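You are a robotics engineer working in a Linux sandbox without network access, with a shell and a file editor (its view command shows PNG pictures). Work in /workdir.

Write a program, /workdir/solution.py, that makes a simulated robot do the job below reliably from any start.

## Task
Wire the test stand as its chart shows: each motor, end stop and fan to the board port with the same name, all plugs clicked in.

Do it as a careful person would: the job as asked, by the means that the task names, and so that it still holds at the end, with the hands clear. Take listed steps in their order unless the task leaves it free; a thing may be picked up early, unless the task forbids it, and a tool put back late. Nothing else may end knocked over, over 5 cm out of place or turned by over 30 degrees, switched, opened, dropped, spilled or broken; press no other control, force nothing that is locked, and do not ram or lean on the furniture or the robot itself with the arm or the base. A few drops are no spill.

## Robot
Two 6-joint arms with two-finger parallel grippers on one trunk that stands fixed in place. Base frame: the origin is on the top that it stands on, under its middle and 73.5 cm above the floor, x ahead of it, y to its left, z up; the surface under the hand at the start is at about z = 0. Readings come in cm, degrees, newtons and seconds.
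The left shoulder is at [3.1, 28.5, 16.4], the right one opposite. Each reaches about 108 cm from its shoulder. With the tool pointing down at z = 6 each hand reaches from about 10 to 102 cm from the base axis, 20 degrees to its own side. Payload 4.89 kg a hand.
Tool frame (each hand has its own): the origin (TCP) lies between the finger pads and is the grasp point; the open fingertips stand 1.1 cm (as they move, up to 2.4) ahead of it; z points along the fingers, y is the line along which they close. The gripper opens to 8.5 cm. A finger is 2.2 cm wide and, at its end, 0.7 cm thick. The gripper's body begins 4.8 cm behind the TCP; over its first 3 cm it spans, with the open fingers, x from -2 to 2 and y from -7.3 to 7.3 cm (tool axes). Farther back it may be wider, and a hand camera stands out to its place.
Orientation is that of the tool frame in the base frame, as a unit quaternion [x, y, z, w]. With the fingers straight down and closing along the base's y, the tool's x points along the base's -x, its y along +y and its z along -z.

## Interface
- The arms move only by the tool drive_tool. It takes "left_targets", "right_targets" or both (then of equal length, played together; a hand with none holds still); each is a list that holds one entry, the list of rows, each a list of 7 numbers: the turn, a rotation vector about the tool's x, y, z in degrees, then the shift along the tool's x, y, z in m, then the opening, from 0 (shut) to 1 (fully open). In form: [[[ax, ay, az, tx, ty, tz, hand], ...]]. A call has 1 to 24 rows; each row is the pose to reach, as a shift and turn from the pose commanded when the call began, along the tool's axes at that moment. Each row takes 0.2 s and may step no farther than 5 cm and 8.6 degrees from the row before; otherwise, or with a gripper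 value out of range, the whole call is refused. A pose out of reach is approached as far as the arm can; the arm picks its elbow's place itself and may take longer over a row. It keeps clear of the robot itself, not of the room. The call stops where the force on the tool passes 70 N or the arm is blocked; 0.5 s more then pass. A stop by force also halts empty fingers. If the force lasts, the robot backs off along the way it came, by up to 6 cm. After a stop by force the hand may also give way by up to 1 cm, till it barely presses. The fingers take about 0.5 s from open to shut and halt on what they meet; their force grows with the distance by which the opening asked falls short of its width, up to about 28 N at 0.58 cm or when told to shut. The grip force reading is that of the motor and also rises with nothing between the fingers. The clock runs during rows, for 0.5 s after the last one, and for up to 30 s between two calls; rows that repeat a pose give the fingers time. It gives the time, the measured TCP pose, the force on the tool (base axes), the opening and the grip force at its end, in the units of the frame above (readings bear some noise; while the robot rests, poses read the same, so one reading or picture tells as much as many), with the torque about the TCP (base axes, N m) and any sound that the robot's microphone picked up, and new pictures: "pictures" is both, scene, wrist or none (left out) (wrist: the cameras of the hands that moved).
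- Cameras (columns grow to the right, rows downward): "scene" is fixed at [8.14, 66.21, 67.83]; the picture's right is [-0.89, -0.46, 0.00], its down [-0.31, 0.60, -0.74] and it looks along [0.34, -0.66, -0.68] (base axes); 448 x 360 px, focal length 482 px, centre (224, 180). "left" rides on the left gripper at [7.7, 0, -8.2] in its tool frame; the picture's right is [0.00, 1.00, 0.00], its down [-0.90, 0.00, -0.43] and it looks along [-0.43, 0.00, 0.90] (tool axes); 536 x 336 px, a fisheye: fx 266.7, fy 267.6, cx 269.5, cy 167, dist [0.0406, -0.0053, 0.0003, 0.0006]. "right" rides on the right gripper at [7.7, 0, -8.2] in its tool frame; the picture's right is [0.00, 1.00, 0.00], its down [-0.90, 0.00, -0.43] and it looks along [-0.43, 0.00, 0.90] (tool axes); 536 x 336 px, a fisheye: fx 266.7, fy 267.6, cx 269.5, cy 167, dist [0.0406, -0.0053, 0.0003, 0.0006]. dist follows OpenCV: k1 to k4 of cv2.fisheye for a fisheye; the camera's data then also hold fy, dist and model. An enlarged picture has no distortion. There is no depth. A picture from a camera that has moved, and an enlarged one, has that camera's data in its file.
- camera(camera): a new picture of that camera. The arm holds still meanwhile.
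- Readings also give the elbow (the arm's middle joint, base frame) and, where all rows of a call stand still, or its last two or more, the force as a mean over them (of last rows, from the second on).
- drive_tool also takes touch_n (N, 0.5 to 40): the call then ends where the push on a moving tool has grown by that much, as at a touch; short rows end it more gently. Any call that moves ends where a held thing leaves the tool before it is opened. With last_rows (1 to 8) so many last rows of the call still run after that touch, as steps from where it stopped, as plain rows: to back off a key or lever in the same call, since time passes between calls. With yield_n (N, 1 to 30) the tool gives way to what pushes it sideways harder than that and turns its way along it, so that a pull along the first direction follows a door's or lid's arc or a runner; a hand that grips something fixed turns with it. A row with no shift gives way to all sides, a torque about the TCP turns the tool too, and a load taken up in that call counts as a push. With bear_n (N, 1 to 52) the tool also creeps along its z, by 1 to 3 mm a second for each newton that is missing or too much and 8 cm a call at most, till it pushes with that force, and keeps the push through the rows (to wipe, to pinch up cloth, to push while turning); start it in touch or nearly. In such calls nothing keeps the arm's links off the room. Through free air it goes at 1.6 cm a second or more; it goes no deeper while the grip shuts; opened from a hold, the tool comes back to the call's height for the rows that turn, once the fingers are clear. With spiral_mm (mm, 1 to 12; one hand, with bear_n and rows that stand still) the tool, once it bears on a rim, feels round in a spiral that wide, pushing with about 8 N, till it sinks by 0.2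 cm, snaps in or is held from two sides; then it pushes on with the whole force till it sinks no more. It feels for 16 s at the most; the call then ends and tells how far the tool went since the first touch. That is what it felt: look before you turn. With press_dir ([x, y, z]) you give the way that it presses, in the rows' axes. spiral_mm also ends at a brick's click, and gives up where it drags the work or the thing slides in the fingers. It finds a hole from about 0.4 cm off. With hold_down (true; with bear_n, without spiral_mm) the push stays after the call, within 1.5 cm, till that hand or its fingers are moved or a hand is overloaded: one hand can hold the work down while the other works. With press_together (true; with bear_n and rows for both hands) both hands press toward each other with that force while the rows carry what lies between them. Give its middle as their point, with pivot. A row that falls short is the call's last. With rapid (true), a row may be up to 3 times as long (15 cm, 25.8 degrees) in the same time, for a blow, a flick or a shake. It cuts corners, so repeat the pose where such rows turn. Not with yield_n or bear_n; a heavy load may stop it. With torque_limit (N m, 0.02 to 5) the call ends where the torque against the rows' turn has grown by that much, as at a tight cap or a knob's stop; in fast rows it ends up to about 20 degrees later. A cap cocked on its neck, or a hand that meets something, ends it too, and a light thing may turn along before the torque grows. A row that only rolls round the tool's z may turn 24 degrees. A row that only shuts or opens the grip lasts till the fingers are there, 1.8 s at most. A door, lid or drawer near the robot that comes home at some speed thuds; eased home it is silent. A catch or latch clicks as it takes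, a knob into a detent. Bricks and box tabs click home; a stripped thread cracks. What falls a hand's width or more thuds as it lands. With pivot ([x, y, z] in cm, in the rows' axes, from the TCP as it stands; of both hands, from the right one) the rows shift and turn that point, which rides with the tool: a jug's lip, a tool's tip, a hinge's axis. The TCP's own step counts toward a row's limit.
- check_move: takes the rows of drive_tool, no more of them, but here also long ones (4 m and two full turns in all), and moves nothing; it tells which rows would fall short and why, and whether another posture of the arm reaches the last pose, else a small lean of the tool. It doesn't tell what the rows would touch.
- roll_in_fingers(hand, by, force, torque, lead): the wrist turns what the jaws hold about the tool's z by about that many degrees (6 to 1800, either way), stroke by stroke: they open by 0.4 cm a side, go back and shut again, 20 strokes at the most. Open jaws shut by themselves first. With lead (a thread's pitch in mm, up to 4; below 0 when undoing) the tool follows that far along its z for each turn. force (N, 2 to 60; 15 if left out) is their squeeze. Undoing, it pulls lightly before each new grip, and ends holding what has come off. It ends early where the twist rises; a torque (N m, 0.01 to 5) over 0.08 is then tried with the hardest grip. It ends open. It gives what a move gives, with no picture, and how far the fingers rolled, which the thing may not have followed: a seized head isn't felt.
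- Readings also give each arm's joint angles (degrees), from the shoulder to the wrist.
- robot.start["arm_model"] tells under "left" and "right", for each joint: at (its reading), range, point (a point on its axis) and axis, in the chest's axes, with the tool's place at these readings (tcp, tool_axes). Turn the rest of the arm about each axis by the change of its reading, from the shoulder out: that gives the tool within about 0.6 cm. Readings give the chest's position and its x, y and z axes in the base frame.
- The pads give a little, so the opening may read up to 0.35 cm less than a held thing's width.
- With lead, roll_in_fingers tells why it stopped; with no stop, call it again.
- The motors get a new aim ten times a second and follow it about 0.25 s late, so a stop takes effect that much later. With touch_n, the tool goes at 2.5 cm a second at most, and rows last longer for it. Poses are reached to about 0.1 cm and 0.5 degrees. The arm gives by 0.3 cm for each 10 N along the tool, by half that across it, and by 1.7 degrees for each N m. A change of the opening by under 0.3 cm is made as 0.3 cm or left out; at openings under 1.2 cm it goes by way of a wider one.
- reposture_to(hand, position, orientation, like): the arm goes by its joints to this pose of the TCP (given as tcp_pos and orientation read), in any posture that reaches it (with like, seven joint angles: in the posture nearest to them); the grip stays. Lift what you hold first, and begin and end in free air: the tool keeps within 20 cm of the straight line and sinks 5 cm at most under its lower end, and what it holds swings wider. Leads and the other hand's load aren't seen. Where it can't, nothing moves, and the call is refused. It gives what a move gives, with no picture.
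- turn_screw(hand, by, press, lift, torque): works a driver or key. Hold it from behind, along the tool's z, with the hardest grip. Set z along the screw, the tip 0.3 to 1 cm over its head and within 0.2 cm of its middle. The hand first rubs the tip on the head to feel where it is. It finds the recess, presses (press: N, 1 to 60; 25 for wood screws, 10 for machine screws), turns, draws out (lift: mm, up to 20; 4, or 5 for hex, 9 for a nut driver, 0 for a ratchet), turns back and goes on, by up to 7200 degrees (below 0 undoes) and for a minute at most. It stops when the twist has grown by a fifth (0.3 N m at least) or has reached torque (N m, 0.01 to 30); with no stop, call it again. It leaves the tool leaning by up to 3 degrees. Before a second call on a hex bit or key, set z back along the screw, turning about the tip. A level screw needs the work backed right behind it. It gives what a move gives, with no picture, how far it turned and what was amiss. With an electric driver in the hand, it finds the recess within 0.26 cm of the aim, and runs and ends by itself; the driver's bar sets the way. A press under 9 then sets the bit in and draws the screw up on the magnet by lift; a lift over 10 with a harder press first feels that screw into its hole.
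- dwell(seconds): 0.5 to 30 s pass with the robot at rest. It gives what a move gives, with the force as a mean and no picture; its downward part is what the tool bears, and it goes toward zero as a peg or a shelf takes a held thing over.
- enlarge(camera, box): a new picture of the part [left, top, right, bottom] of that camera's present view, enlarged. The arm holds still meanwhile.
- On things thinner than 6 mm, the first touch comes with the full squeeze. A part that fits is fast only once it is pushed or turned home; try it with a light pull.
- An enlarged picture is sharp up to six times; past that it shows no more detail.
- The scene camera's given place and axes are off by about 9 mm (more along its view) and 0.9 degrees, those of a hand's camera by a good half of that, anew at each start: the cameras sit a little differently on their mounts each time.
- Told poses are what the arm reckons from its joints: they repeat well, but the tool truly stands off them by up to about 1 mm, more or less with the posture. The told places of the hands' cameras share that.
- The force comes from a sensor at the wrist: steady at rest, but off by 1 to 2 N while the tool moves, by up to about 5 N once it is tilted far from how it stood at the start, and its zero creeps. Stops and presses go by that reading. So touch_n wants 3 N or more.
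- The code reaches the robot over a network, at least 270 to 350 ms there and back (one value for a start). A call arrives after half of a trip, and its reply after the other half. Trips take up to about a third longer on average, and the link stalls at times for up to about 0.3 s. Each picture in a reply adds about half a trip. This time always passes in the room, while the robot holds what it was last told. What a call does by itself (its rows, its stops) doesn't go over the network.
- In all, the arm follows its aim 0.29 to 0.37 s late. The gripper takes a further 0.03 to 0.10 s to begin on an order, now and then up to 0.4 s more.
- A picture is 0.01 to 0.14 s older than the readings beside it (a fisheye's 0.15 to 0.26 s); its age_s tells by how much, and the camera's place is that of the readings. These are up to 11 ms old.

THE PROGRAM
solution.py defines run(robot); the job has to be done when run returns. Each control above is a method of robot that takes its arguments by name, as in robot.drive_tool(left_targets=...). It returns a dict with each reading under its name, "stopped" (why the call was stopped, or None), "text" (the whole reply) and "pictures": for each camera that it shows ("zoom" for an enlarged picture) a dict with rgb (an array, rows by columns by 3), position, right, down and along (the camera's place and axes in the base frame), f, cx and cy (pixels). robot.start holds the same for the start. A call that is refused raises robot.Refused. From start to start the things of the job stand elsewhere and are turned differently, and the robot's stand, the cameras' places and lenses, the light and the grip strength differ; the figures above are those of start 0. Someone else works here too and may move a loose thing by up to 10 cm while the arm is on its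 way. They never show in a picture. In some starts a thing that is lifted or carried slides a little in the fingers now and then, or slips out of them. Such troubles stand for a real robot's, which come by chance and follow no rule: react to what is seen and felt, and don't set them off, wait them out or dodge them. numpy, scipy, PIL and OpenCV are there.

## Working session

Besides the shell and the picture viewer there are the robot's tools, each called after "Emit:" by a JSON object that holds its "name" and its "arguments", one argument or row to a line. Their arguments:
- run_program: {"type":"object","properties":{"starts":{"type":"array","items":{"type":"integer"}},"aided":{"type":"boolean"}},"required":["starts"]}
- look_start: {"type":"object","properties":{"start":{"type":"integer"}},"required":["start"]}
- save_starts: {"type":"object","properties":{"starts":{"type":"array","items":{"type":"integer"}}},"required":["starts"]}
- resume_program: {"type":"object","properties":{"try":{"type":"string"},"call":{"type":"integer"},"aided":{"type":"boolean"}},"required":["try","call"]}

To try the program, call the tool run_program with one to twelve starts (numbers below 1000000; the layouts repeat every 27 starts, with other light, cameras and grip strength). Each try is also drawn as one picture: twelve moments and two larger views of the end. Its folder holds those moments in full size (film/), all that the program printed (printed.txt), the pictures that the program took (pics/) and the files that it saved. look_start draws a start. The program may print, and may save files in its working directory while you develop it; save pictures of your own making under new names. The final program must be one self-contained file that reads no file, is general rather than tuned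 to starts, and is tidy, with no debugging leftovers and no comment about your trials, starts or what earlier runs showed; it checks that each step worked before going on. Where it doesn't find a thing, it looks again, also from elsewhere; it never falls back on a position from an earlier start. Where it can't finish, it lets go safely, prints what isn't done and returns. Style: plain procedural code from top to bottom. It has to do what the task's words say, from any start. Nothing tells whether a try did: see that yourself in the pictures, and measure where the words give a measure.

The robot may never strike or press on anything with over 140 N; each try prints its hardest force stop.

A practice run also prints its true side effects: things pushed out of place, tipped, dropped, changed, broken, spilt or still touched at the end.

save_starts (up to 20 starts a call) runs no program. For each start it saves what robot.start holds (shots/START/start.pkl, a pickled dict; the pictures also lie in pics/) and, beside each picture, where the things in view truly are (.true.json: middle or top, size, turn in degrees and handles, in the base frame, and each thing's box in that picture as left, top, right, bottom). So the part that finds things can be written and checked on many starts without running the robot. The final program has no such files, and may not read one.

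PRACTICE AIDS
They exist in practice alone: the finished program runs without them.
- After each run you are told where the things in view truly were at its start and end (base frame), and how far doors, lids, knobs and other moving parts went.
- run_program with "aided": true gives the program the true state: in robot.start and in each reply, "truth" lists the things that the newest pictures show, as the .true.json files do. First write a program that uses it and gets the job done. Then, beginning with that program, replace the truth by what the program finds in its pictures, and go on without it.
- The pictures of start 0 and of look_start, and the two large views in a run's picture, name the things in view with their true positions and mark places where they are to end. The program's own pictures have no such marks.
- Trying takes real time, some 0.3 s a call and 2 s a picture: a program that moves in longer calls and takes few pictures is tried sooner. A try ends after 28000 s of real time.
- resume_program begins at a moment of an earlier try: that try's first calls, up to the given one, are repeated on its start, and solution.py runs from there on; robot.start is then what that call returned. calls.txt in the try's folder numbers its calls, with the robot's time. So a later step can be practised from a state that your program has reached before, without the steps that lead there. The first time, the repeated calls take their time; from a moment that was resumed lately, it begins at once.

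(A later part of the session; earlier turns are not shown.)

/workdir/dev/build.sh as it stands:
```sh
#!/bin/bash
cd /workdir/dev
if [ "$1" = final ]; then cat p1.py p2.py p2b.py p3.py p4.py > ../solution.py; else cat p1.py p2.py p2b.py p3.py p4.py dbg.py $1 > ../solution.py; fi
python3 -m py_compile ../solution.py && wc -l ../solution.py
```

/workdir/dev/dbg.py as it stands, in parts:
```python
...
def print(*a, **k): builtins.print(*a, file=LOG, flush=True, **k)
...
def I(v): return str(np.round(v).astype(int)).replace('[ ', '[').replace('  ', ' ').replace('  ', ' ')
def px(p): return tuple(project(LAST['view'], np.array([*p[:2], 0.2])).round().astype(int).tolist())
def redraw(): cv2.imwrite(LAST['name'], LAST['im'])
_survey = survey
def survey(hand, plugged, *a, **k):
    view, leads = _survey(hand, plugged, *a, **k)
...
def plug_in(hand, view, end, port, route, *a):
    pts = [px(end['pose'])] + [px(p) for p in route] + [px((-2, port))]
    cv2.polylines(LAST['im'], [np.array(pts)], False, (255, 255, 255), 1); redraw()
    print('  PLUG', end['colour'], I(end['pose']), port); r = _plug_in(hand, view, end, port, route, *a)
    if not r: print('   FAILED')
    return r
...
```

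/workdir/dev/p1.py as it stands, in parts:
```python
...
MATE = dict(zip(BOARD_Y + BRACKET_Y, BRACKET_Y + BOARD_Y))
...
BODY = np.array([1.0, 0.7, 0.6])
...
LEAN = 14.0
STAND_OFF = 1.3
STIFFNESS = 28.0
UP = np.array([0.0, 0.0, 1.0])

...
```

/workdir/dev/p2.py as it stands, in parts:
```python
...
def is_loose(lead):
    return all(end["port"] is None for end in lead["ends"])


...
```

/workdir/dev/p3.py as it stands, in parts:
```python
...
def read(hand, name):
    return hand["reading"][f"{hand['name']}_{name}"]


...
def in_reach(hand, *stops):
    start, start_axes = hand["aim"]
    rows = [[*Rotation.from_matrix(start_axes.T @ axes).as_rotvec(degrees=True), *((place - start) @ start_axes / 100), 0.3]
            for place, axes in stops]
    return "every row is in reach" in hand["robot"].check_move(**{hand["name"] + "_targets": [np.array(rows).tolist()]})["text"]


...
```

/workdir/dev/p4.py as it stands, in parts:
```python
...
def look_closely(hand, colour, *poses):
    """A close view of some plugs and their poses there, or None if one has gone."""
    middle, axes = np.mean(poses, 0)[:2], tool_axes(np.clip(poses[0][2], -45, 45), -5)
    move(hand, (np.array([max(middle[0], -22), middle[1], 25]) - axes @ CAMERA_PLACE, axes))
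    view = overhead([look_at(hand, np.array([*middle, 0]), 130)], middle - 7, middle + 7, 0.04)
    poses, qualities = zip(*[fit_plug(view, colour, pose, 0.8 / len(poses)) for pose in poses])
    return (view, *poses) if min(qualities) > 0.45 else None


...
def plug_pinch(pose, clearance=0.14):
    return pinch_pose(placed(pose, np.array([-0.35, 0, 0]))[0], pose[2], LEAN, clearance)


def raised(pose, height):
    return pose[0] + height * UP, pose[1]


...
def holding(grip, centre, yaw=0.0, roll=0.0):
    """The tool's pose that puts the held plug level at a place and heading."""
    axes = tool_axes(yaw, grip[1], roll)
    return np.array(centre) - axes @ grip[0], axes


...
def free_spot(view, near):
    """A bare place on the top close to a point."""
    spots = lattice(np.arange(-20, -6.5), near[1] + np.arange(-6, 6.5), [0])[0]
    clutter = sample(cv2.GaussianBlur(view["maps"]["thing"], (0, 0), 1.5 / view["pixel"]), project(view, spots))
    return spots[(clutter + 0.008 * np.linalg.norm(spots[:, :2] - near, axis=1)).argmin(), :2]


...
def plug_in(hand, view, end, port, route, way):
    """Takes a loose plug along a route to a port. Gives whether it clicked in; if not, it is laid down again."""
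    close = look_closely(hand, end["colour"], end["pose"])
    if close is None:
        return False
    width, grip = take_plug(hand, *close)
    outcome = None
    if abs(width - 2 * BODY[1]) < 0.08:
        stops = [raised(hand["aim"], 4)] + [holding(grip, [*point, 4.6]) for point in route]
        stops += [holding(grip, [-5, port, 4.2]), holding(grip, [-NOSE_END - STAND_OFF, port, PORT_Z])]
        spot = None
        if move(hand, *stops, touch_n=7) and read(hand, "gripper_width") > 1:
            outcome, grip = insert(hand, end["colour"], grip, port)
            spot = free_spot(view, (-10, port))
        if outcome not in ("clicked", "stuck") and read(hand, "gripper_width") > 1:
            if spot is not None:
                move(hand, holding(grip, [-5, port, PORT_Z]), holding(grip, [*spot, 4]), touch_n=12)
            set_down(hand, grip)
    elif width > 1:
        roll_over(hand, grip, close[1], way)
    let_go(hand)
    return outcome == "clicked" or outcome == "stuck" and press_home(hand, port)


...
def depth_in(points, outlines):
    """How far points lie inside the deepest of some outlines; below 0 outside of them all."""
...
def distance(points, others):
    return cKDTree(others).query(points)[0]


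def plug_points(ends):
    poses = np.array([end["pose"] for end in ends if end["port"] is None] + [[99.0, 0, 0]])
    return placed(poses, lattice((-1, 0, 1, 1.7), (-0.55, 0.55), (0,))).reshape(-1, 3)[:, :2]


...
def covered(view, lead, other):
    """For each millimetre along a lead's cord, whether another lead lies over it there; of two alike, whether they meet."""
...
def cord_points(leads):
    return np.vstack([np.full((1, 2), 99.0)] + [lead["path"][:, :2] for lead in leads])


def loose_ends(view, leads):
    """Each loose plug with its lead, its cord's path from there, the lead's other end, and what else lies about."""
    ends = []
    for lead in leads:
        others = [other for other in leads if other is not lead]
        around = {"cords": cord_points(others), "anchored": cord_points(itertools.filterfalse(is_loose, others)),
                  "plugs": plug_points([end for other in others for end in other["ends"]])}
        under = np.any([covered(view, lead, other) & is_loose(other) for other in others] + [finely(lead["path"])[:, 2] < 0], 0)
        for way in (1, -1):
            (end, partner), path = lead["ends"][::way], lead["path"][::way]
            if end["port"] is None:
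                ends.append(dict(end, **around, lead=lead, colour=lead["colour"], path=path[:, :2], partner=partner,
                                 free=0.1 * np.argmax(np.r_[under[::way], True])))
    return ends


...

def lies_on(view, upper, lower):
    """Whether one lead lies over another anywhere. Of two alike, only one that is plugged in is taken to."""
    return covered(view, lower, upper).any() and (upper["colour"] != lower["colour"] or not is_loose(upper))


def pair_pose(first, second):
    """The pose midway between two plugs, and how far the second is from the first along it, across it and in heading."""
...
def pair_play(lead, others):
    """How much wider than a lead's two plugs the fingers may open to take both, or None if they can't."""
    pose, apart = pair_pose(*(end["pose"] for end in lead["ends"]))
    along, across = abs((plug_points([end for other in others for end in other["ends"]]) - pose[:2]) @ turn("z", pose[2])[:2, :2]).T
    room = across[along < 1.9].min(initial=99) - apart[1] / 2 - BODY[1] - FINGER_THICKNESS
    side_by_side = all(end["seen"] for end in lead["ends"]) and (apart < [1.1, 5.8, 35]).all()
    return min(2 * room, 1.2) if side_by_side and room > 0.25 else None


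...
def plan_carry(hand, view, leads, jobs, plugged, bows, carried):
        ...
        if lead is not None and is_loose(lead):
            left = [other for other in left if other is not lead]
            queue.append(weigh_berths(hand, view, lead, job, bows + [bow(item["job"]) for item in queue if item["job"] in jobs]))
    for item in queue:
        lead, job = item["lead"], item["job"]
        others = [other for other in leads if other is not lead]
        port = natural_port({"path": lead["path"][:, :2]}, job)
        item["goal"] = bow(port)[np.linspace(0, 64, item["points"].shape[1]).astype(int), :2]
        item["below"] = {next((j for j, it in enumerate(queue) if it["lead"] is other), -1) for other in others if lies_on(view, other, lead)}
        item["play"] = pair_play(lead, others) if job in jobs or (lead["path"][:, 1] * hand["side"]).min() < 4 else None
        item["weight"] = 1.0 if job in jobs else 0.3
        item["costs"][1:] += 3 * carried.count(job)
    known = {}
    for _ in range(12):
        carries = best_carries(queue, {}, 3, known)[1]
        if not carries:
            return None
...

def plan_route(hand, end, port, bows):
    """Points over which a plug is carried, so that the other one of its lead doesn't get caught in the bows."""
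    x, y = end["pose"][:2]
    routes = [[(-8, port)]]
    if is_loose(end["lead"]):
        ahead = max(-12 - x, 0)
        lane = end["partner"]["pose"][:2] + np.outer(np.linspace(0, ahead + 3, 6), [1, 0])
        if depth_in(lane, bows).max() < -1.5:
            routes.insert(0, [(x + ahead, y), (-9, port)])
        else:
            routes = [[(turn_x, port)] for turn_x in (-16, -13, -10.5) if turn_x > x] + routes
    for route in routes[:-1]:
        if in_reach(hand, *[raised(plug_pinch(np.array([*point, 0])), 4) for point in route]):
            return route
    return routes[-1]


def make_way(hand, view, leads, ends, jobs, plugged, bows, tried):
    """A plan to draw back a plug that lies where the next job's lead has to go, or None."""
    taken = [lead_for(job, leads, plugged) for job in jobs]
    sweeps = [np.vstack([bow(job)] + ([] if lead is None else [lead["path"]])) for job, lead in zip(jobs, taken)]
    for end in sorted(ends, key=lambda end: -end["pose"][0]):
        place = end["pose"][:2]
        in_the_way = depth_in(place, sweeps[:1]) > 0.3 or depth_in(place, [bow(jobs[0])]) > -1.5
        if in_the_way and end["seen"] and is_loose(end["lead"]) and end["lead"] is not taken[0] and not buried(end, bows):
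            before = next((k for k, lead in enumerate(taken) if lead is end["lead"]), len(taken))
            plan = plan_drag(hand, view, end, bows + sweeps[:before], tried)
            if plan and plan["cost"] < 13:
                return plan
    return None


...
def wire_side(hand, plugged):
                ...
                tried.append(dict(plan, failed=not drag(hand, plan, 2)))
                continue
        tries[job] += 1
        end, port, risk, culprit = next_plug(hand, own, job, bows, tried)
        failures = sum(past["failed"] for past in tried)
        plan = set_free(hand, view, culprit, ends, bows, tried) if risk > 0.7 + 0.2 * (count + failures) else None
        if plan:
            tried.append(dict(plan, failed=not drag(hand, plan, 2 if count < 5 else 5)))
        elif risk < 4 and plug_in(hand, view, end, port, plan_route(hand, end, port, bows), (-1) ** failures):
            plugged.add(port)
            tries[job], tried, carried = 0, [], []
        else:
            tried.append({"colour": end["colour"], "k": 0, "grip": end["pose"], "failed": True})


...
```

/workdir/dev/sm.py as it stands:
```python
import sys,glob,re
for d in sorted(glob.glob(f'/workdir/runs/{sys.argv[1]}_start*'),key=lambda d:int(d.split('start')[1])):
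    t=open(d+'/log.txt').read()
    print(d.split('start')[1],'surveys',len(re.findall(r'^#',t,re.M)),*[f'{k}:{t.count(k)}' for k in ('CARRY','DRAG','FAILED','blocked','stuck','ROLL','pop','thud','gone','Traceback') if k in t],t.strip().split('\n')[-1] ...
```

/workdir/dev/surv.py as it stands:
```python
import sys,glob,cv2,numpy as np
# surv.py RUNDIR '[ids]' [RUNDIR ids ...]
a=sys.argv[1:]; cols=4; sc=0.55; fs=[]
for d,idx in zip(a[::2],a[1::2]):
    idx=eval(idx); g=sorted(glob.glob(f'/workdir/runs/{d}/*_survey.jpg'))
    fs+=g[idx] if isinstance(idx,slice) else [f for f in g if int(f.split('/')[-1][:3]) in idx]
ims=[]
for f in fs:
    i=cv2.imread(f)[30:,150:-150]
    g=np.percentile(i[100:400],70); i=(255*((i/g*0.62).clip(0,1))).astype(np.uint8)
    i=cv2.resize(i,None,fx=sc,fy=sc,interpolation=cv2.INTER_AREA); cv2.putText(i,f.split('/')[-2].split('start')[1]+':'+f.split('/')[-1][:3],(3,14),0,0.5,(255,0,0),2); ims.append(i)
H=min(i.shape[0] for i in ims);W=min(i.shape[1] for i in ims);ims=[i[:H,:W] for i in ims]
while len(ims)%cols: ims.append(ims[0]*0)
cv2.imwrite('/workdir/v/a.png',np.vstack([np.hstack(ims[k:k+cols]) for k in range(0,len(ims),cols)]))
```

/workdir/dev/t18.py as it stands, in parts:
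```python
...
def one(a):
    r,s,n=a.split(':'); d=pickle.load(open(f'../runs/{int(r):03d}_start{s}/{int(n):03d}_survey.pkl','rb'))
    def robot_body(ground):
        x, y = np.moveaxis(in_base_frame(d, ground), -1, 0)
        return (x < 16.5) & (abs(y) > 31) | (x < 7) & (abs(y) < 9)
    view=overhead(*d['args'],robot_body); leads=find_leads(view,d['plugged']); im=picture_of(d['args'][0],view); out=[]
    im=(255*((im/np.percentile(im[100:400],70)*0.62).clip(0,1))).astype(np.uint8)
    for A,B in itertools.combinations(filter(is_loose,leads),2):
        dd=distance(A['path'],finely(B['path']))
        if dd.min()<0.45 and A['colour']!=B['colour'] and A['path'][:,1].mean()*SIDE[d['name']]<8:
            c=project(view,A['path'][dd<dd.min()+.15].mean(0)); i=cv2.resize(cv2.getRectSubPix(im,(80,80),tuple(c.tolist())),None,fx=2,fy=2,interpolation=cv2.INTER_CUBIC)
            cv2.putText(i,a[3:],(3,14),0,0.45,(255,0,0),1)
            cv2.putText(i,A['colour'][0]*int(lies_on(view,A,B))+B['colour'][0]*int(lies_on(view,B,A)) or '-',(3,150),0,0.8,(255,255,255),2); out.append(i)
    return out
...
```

View /workdir/v/a.png

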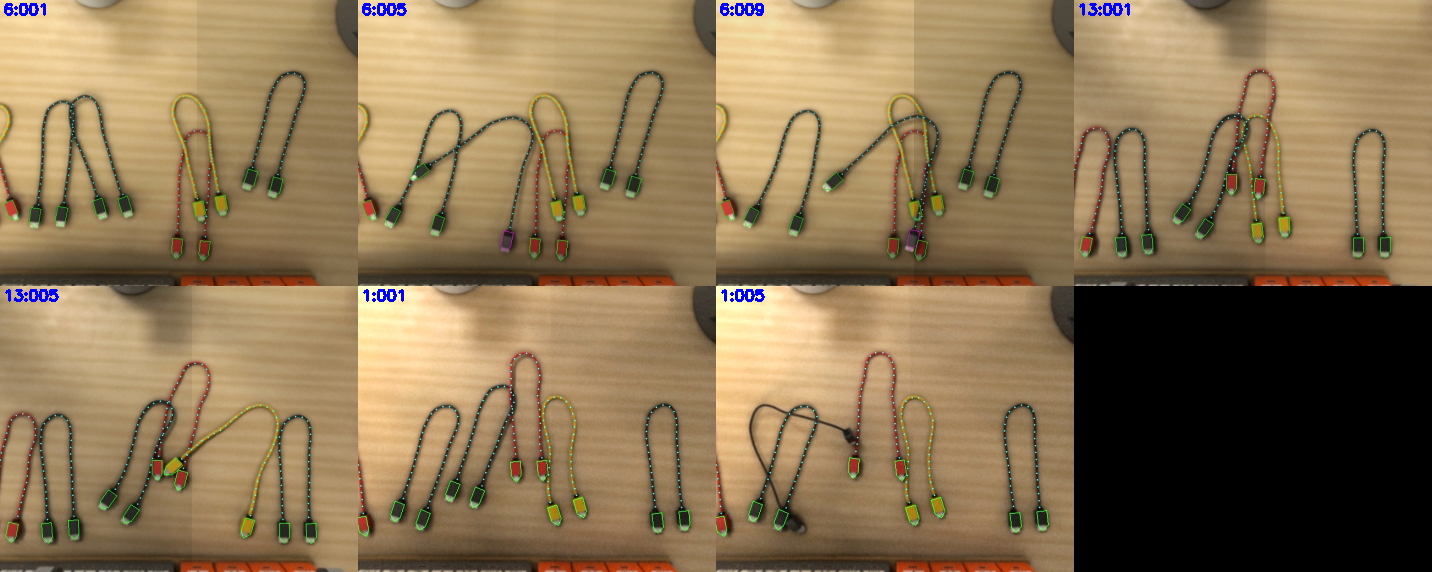

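```bash
cd /workdir; for s in 7 9 15 16 20; do echo "== $s"; python3 dev/lg.py 020_start$s | grep -v '^#[0-9]* P[bry] \[[-0-9 ]*\] [-0-9.]* [0-9.]*:[0-9]*!$' | cut -c1-260; done
```

```text
== 7
#1 CARRY b [-12 5 -15] [-25 10 0]
#3 CARRY r [-5 13 18] [-18 2 -12]
#5 CARRY y [-12 21 -9] [-8 22 12]
#7 j1.6 2.0:[-25 9 -2]>1.6 D [-29 11 -6] [-25 14 -6]
#14 CARRY r [-16 7 6] [-22 12 0] w2.81 touch@-16.0,7.0,9.5 XX
#16 CARRY r [-16 7 7] [-22 12 0] w2.81 touch@-16.3,6.7,9.5 touch@-16.3,6.6,9.0 XX
#18 j8.0 2.0:[-8 21 13]>8.0 D [-14 20 15] [-19 17 15]
#31 j11.2 1.2:[-16 2 -44]>11.2 D [-18 12 14] [-25 11 14] w0.2
#38 CARRY r [-12 -12 -6] [-19 1 -24]
#58 j-11.2 2.0:[-20 0 -23]>-30.4 D [-25 2 -18] [-23 -2 -18]
#62 j-11.2 2.0:[-16 -7 94]>-11.2 D [-17 -20 72] [-17 -28 107]
All leads are wired and clicked in.
== 9
#1 CARRY r [-7 12 17] [-24 11 0]
#3 CARRY b [-17 26 10] [-8 32 0]
#5 CARRY b [-11 5 18] [-7 6 0]
#7 j1.6 2.0:[-7 6 -4]>16.4 D [-12 5 2] [-16 2 2]
#20 j4.8 2.0:[-8 32 0]>4.8 D [-12 32 5] [-16 29 5]
#27 j11.2 2.0:[-24 12 -4]>30.4 D [-29 12 -8] [-34 15 -8]
#31 j11.2 8.0:[-23 15 -114]>11.2 D [-23 15 66] [-20 20 136]
#35 CARRY b [-14 -27 20] [-26 -16 24]
#37 CARRY r [-6 -11 22] [-25 -26 12]
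#39 j-1.6 0.0:[-13 -6 0]>-16.4 Pb [-13 -6 0] -16.4 touch@-14.4,-6.3,3.1 w1.41 h41 0.00,0.18,0.09 p2 q0.81 port 0.07,0.06 q0.87 blocked -0.09:-0 0.00:6 0.01:13 0.01:18 0.01:2 h42 0.00,0.02,-0.07 p-1 q0.82 port 0.07,0.06 q0.97 0.71:9!
#52 j-4.8 2.0:[-27 -15 22]>-4.8 D [-29 -18 29] [-31 -23 29]
#59 j-11.2 2.0:[-25 -25 12]>-11.2 D [-31 -26 3] [-35 -23 3]
#60 j-11.2 0.0:[-29 -22 8]>-11.2 Pr [-29 -22 8] -11.2 gone XX
#61 j-11.2 0.6:[-29 -23 8]>-11.2 Pr [-29 -23 8] -11.2 gone XX
#65 j-11.2 8.0:[-23 -19 115]>-11.2 D [-23 -19 -65] [-20 -23 -135]
All leads are wired and clicked in.
== 15
#1 CARRY r [-14 11 -12] [-25 12 -12]
#3 CARRY b [-9 27 -6] [-8 31 0]
#17 j4.8 2.0:[-8 30 -2]>4.8 D [-14 32 -6] [-18 35 -6]
#24 j11.2 2.0:[-25 13 -16]>30.4 D [-30 15 -20] [-35 18 -20]
#28 j11.2 8.0:[-24 16 -118]>11.2 D [-24 16 62] [-19 13 132]
#32 CARRY r [-15 -10 4] [-22 -14 0]
#43 j-8.0 8.0:[-2 -24 -23]>-25.8 D [-6 -22 -24] [-10 -19 -24]
#44 j-8.0 2.0:[-6 -23 -25]>-25.8 D [-21 -16 80] [-26 -18 80] touch@-21.3,-16.2,3.6 w0.0 XX
#45 j-8.0 2.0:[-6 -23 -26]>-25.8 D [-15 -16 -38] [-15 -13 -38]
#46 j-8.0 2.0:[-7 -21 -42]>-25.8 D [-20 -11 25] [-26 -8 25]
#50 D [-25 -13 -7] [-33 -10 -7]
#51 D [-25 -15 3] [-23 -26 3]
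#52 D [-23 -26 -8] [-17 -32 -8]
#53 j-4.8 3.2:[-11 -22 -52]>-4.8 D [-17 -16 -17] [-23 -14 -17]
#54 j-4.8 3.2:[-14 -17 -17]>-4.8 D [-17 -16 -17] [-22 -13 -17]
#58 j-4.8 2.0:[-22 -28 -114]>-21.2 D [-21 -24 -114] [-21 -16 -44]
#65 j-11.2 8.0:[-26 -18 124]>-11.2 D [-26 -18 -56] [-23 -22 -126]
All leads are wired and clicked in.
== 16
#1 CARRY b [-15 28 16] [-28 28 36]
#3 D [-7 14 20] [-28 11 20]
#4 CARRY b [-13 -5 -10] [-16 -6 0]
#18 j4.8 2.0:[-27 28 36]>4.8 D [-32 24 42] [-35 18 42]
#19 D [-26 12 76] [-23 6 42]
#20 CARRY b [-16 -6 1] [-25 -10 0]
#22 j4.8 0.0:[-30 22 38]>4.8 Pb [-30 22 38] 4.8 gone XX
#23 j4.8 0.6:[-30 22 38]>4.8 Pb [-30 22 38] 4.8 gone XX
#24 j4.8 1.2:[-30 22 38]>4.8 Pb [-30 22 38] 4.8 gone XX
#25 j4.8 1.8:[-30 22 38]>4.8 Pb [-30 22 38] 4.8 gone XX
#26 j4.8 2.4:[-30 22 38]>4.8 Pb [-30 22 38] 4.8 gone XX
#27 j4.8 3.0:[-30 22 38]>4.8 D [-33 20 40] [-28 23 40]
#34 j11.2 1.2:[-24 9 52]>30.4 D [-13 3 62] [-25 -6 62]
#38 j11.2 2.0:[-16 6 -85]>11.2 D [-16 17 -90] [-19 26 -90]
#42 CARRY r [-4 -11 5] [-19 0 0]
#44 CARRY b [-10 -27 21] [-8 -31 0]
#46 j-1.6 2.0:[-25 -9 -2]>-1.6 D [-29 -11 4] [-34 -14 4]
#47 CARRY y [-16 -19 24] [-8 -22 0]
#55 j-8.0 2.0:[-8 -21 0]>-8.0 D [-14 -23 4] [-18 -26 4]
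#62 j-4.8 2.0:[-8 -30 -2]>-4.8 D [-12 -32 2] [-16 -35 2]
#69 j-11.2 2.0:[-19 -1 0]>-30.4 D [-25 1 -6] [-29 4 -6]
All leads are wired and clicked in.
== 20
#1 CARRY r [-7 11 4] [-26 10 -24]
#21 j11.2 2.0:[-26 10 -24]>30.4 D [-30 12 -29] [-27 17 -29]
#25 j11.2 0.0:[-23 15 -114]>11.2 Pr [-23 15 -114] 11.2 short@-22.2,15.6,11.5 w0.0 XX
#30 CARRY b [-13 -6 20] [-24 -12 0]
#32 D [-5 -3 14] [-12 0 14]
#33 CARRY b [-24 -12 1] [-25 -13 -12]
#35 D [-10 -12 -18] [-28 -1 -18]
#36 j-1.6 2.0:[-25 -12 -13]>-1.6 D [-30 -13 -8] [-35 -16 -8]
#40 j-1.6 2.0:[-23 -19 -113]>-16.4 D [-21 -13 67] [-19 -7 67]
All leads are wired and clicked in.
```

```bash
cd /workdir; python3 dev/surv.py 020_start7 '[7,11,14,31]' 020_start15 '[32,34,40,43,44,46,50,53]' 020_start16 '[1,3,18,34]'
```

```text
(no output)
```

View /workdir/v/a.png

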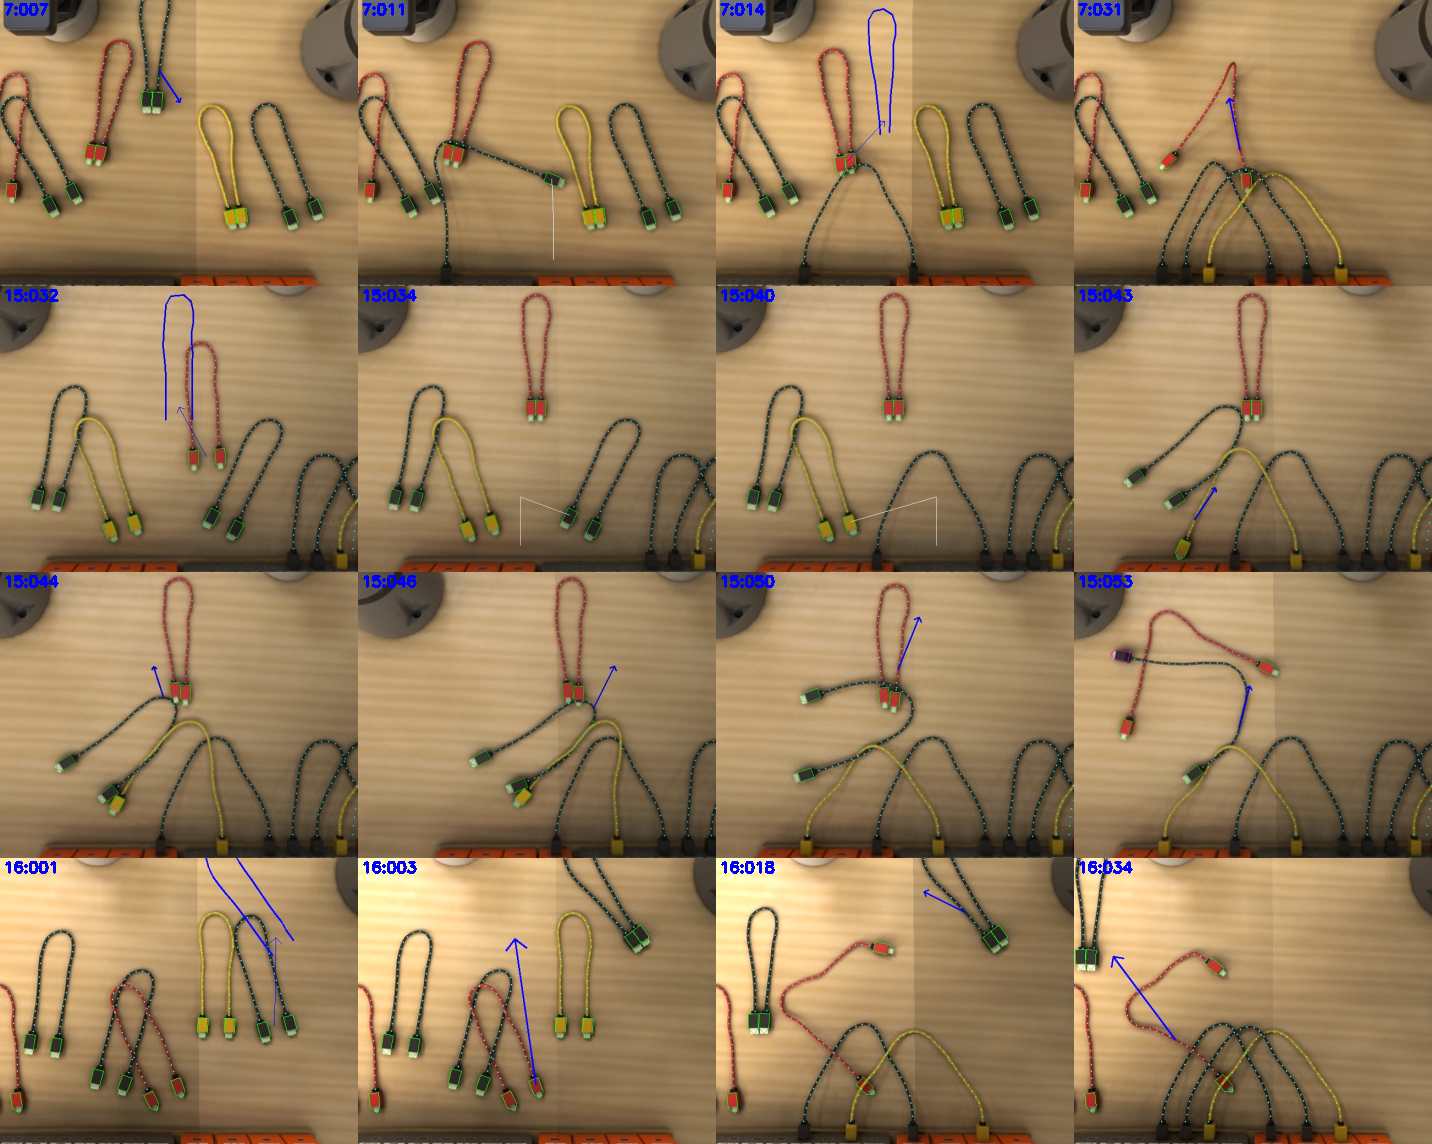

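```bash
cd /workdir/dev; python3 - <<'EOF'
s=open('p4.py').read()
def rep(a,b):
    global s
    assert s.count(a)==1,(s.count(a),a)
    s=s.replace(a,b)
rep("max(middle[0], -22)","max(middle[0], -28)")
rep("""[holding(grip, [*point, 4.6]) for point in route]""","""[holding(grip, point) for point in route]""")
rep("""                                 free=0.1 * np.argmax(np.r_[under[::way], True])))""",
    """                                 pinned=under.any(), free=0.1 * np.argmax(np.r_[under[::way], True])))""")
rep('''def lies_on(view, upper, lower):
    """Whether one lead lies over another anywhere. Of two alike, only one that is plugged in is taken to."""
    return covered(view, lower, upper).any() and (upper["colour"] != lower["colour"] or not is_loose(upper))


''','')
rep("""for other in others if lies_on(view, other, lead)}""","""for other in others if covered(view, lead, other).any()}""")
rep("""    side_by_side = all(end["seen"] for end in lead["ends"]) and (apart < [1.1, 5.8, 35]).all()
    return min(2 * room, 1.2) if side_by_side and room > 0.25 else None""",
"""    side_by_side = all(end["seen"] for end in lead["ends"]) and (apart < [1.1, 5.8, 35]).all()
    held_down = distance(plug_points(lead["ends"])[:-8], cord_points(itertools.filterfalse(is_loose, others))).min() < 0.8
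    return min(2 * room, 1.2) if side_by_side and room > 0.25 and not held_down else None""")
a=s.index("def plan_route("); b=s.index("def make_way(")
s=s[:a]+'''def plan_route(hand, view, end, port, bows):
    """Points through which a plug is carried, so that the other one of its lead doesn't get caught in the bows.

    A lead that lies under another loose one is lifted till it hangs free, and is laid down afresh.
    """
    x, y = end["pose"][:2]
    routes = [[(-8, port, CARRYING_HEIGHT)]]
    if is_loose(end["lead"]):
        ahead = max(-12 - x, 0)
        lane = end["partner"]["pose"][:2] + np.outer(np.linspace(0, ahead + 3, 6), [1, 0])
        if depth_in(lane, bows).max() < -1.5:
            routes = [[(x + ahead, y, CARRYING_HEIGHT), (-9, port, CARRYING_HEIGHT)]] + routes
        else:
            routes = [[(turn_x, port, CARRYING_HEIGHT)] for turn_x in (-16, -13, -10.5) if turn_x > x] + routes
        if end["pinned"]:
            trailing = np.array([-4, 4 * np.sign(MATE[port] - port)])
            down = free_spot(view, trailing + [-14, (port + MATE[port]) / 2]) - trailing
            routes = [[(*up, 20), (*up, HANGING_HEIGHT), (*down, HANGING_HEIGHT), (*down, 20), (-8, port, 6)]
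                      for up in ((x - 3, y), (-10, 0.75 * y), down)] + routes
    for route in routes[:-1]:
        if in_reach(hand, *[raised(plug_pinch(np.array([*point[:2], 0])), point[2] - BODY[2]) for point in route]):
            return route
    return routes[-1]


'''+s[b:]
rep("plan_route(hand, end, port, bows), (-1)","plan_route(hand, view, end, port, bows), (-1)")
open('p4.py','w').write(s)
s=open('p1.py').read()
rep("""STAND_OFF = 1.3
""","""STAND_OFF = 1.3
CARRYING_HEIGHT, HANGING_HEIGHT = 4.6, 33.0
""")
open('p1.py','w').write(s)
s=open('dbg.py').read()
rep("""    print('  PLUG', end['colour'], I(end['pose']), port); r""","""    if len(route) > 3: print('  PEEL', I(np.array(route[1])), I(np.array(route[2])))
    print('  PLUG', end['colour'], I(end['pose']), port); r""")
open('dbg.py','w').write(s)
s=open('sm.py').read()
rep("'CARRY',","'CARRY','PEEL',")
open('sm.py','w').write(s)
EOF
./build.sh; sed -i 's/lies_on(view,A,B)/covered(view,B,A).any()/; s/lies_on(view,B,A)/covered(view,A,B).any()/' t18.py; python3 t17.py 20:6:1 20:6:3 20:7:14 20:15:40 20:16:3 20:1:1 20:13:1 20:20:30
```

```text
1466 ../solution.py
20:6:1 g36 1.6<-1.6 8.0 4.8 11.2<8.0 -1.6<1.6 -8.0x<-11.2 -11.2x<-8.0 t3+2
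20:6:3 g3 1.6<-1.6 8.0 4.8 11.2x -1.6<1.6 -8.0x<-11.2 -11.2x<-8.0 t3+1
20:7:14 g0 8.0 4.8 11.2x -1.6<-11.2 -8.0x -11.2x t3+1
20:15:40 g0 -8.0<-4.8 -4.8<-8.0 -11.2 t2+0
20:16:3 g0 1.6<11.2 8.0 4.8 11.2<1.6 -1.6 -8.0x -11.2x t3+2
20:1:1 g20 1.6<11.2 8.0 4.8 11.2<1.6 -1.6 -8.0x<-4.8 -4.8x -11.2x t3+2
20:13:1 g68 1.6 8.0<1.6<11.2 4.8 11.2<1.6 -1.6 -8.0x -11.2x t2+3
20:20:30 g33 -1.6 -8.0 -4.8 -11.2<-1.6 t2+2
```

```bash
cd /workdir/dev; sed -i 's/plug_points(lead\["ends"\])\[:-8\]/plug_points(lead["ends"])/' p4.py; ./build.sh
```

```text
1466 ../solution.py
```

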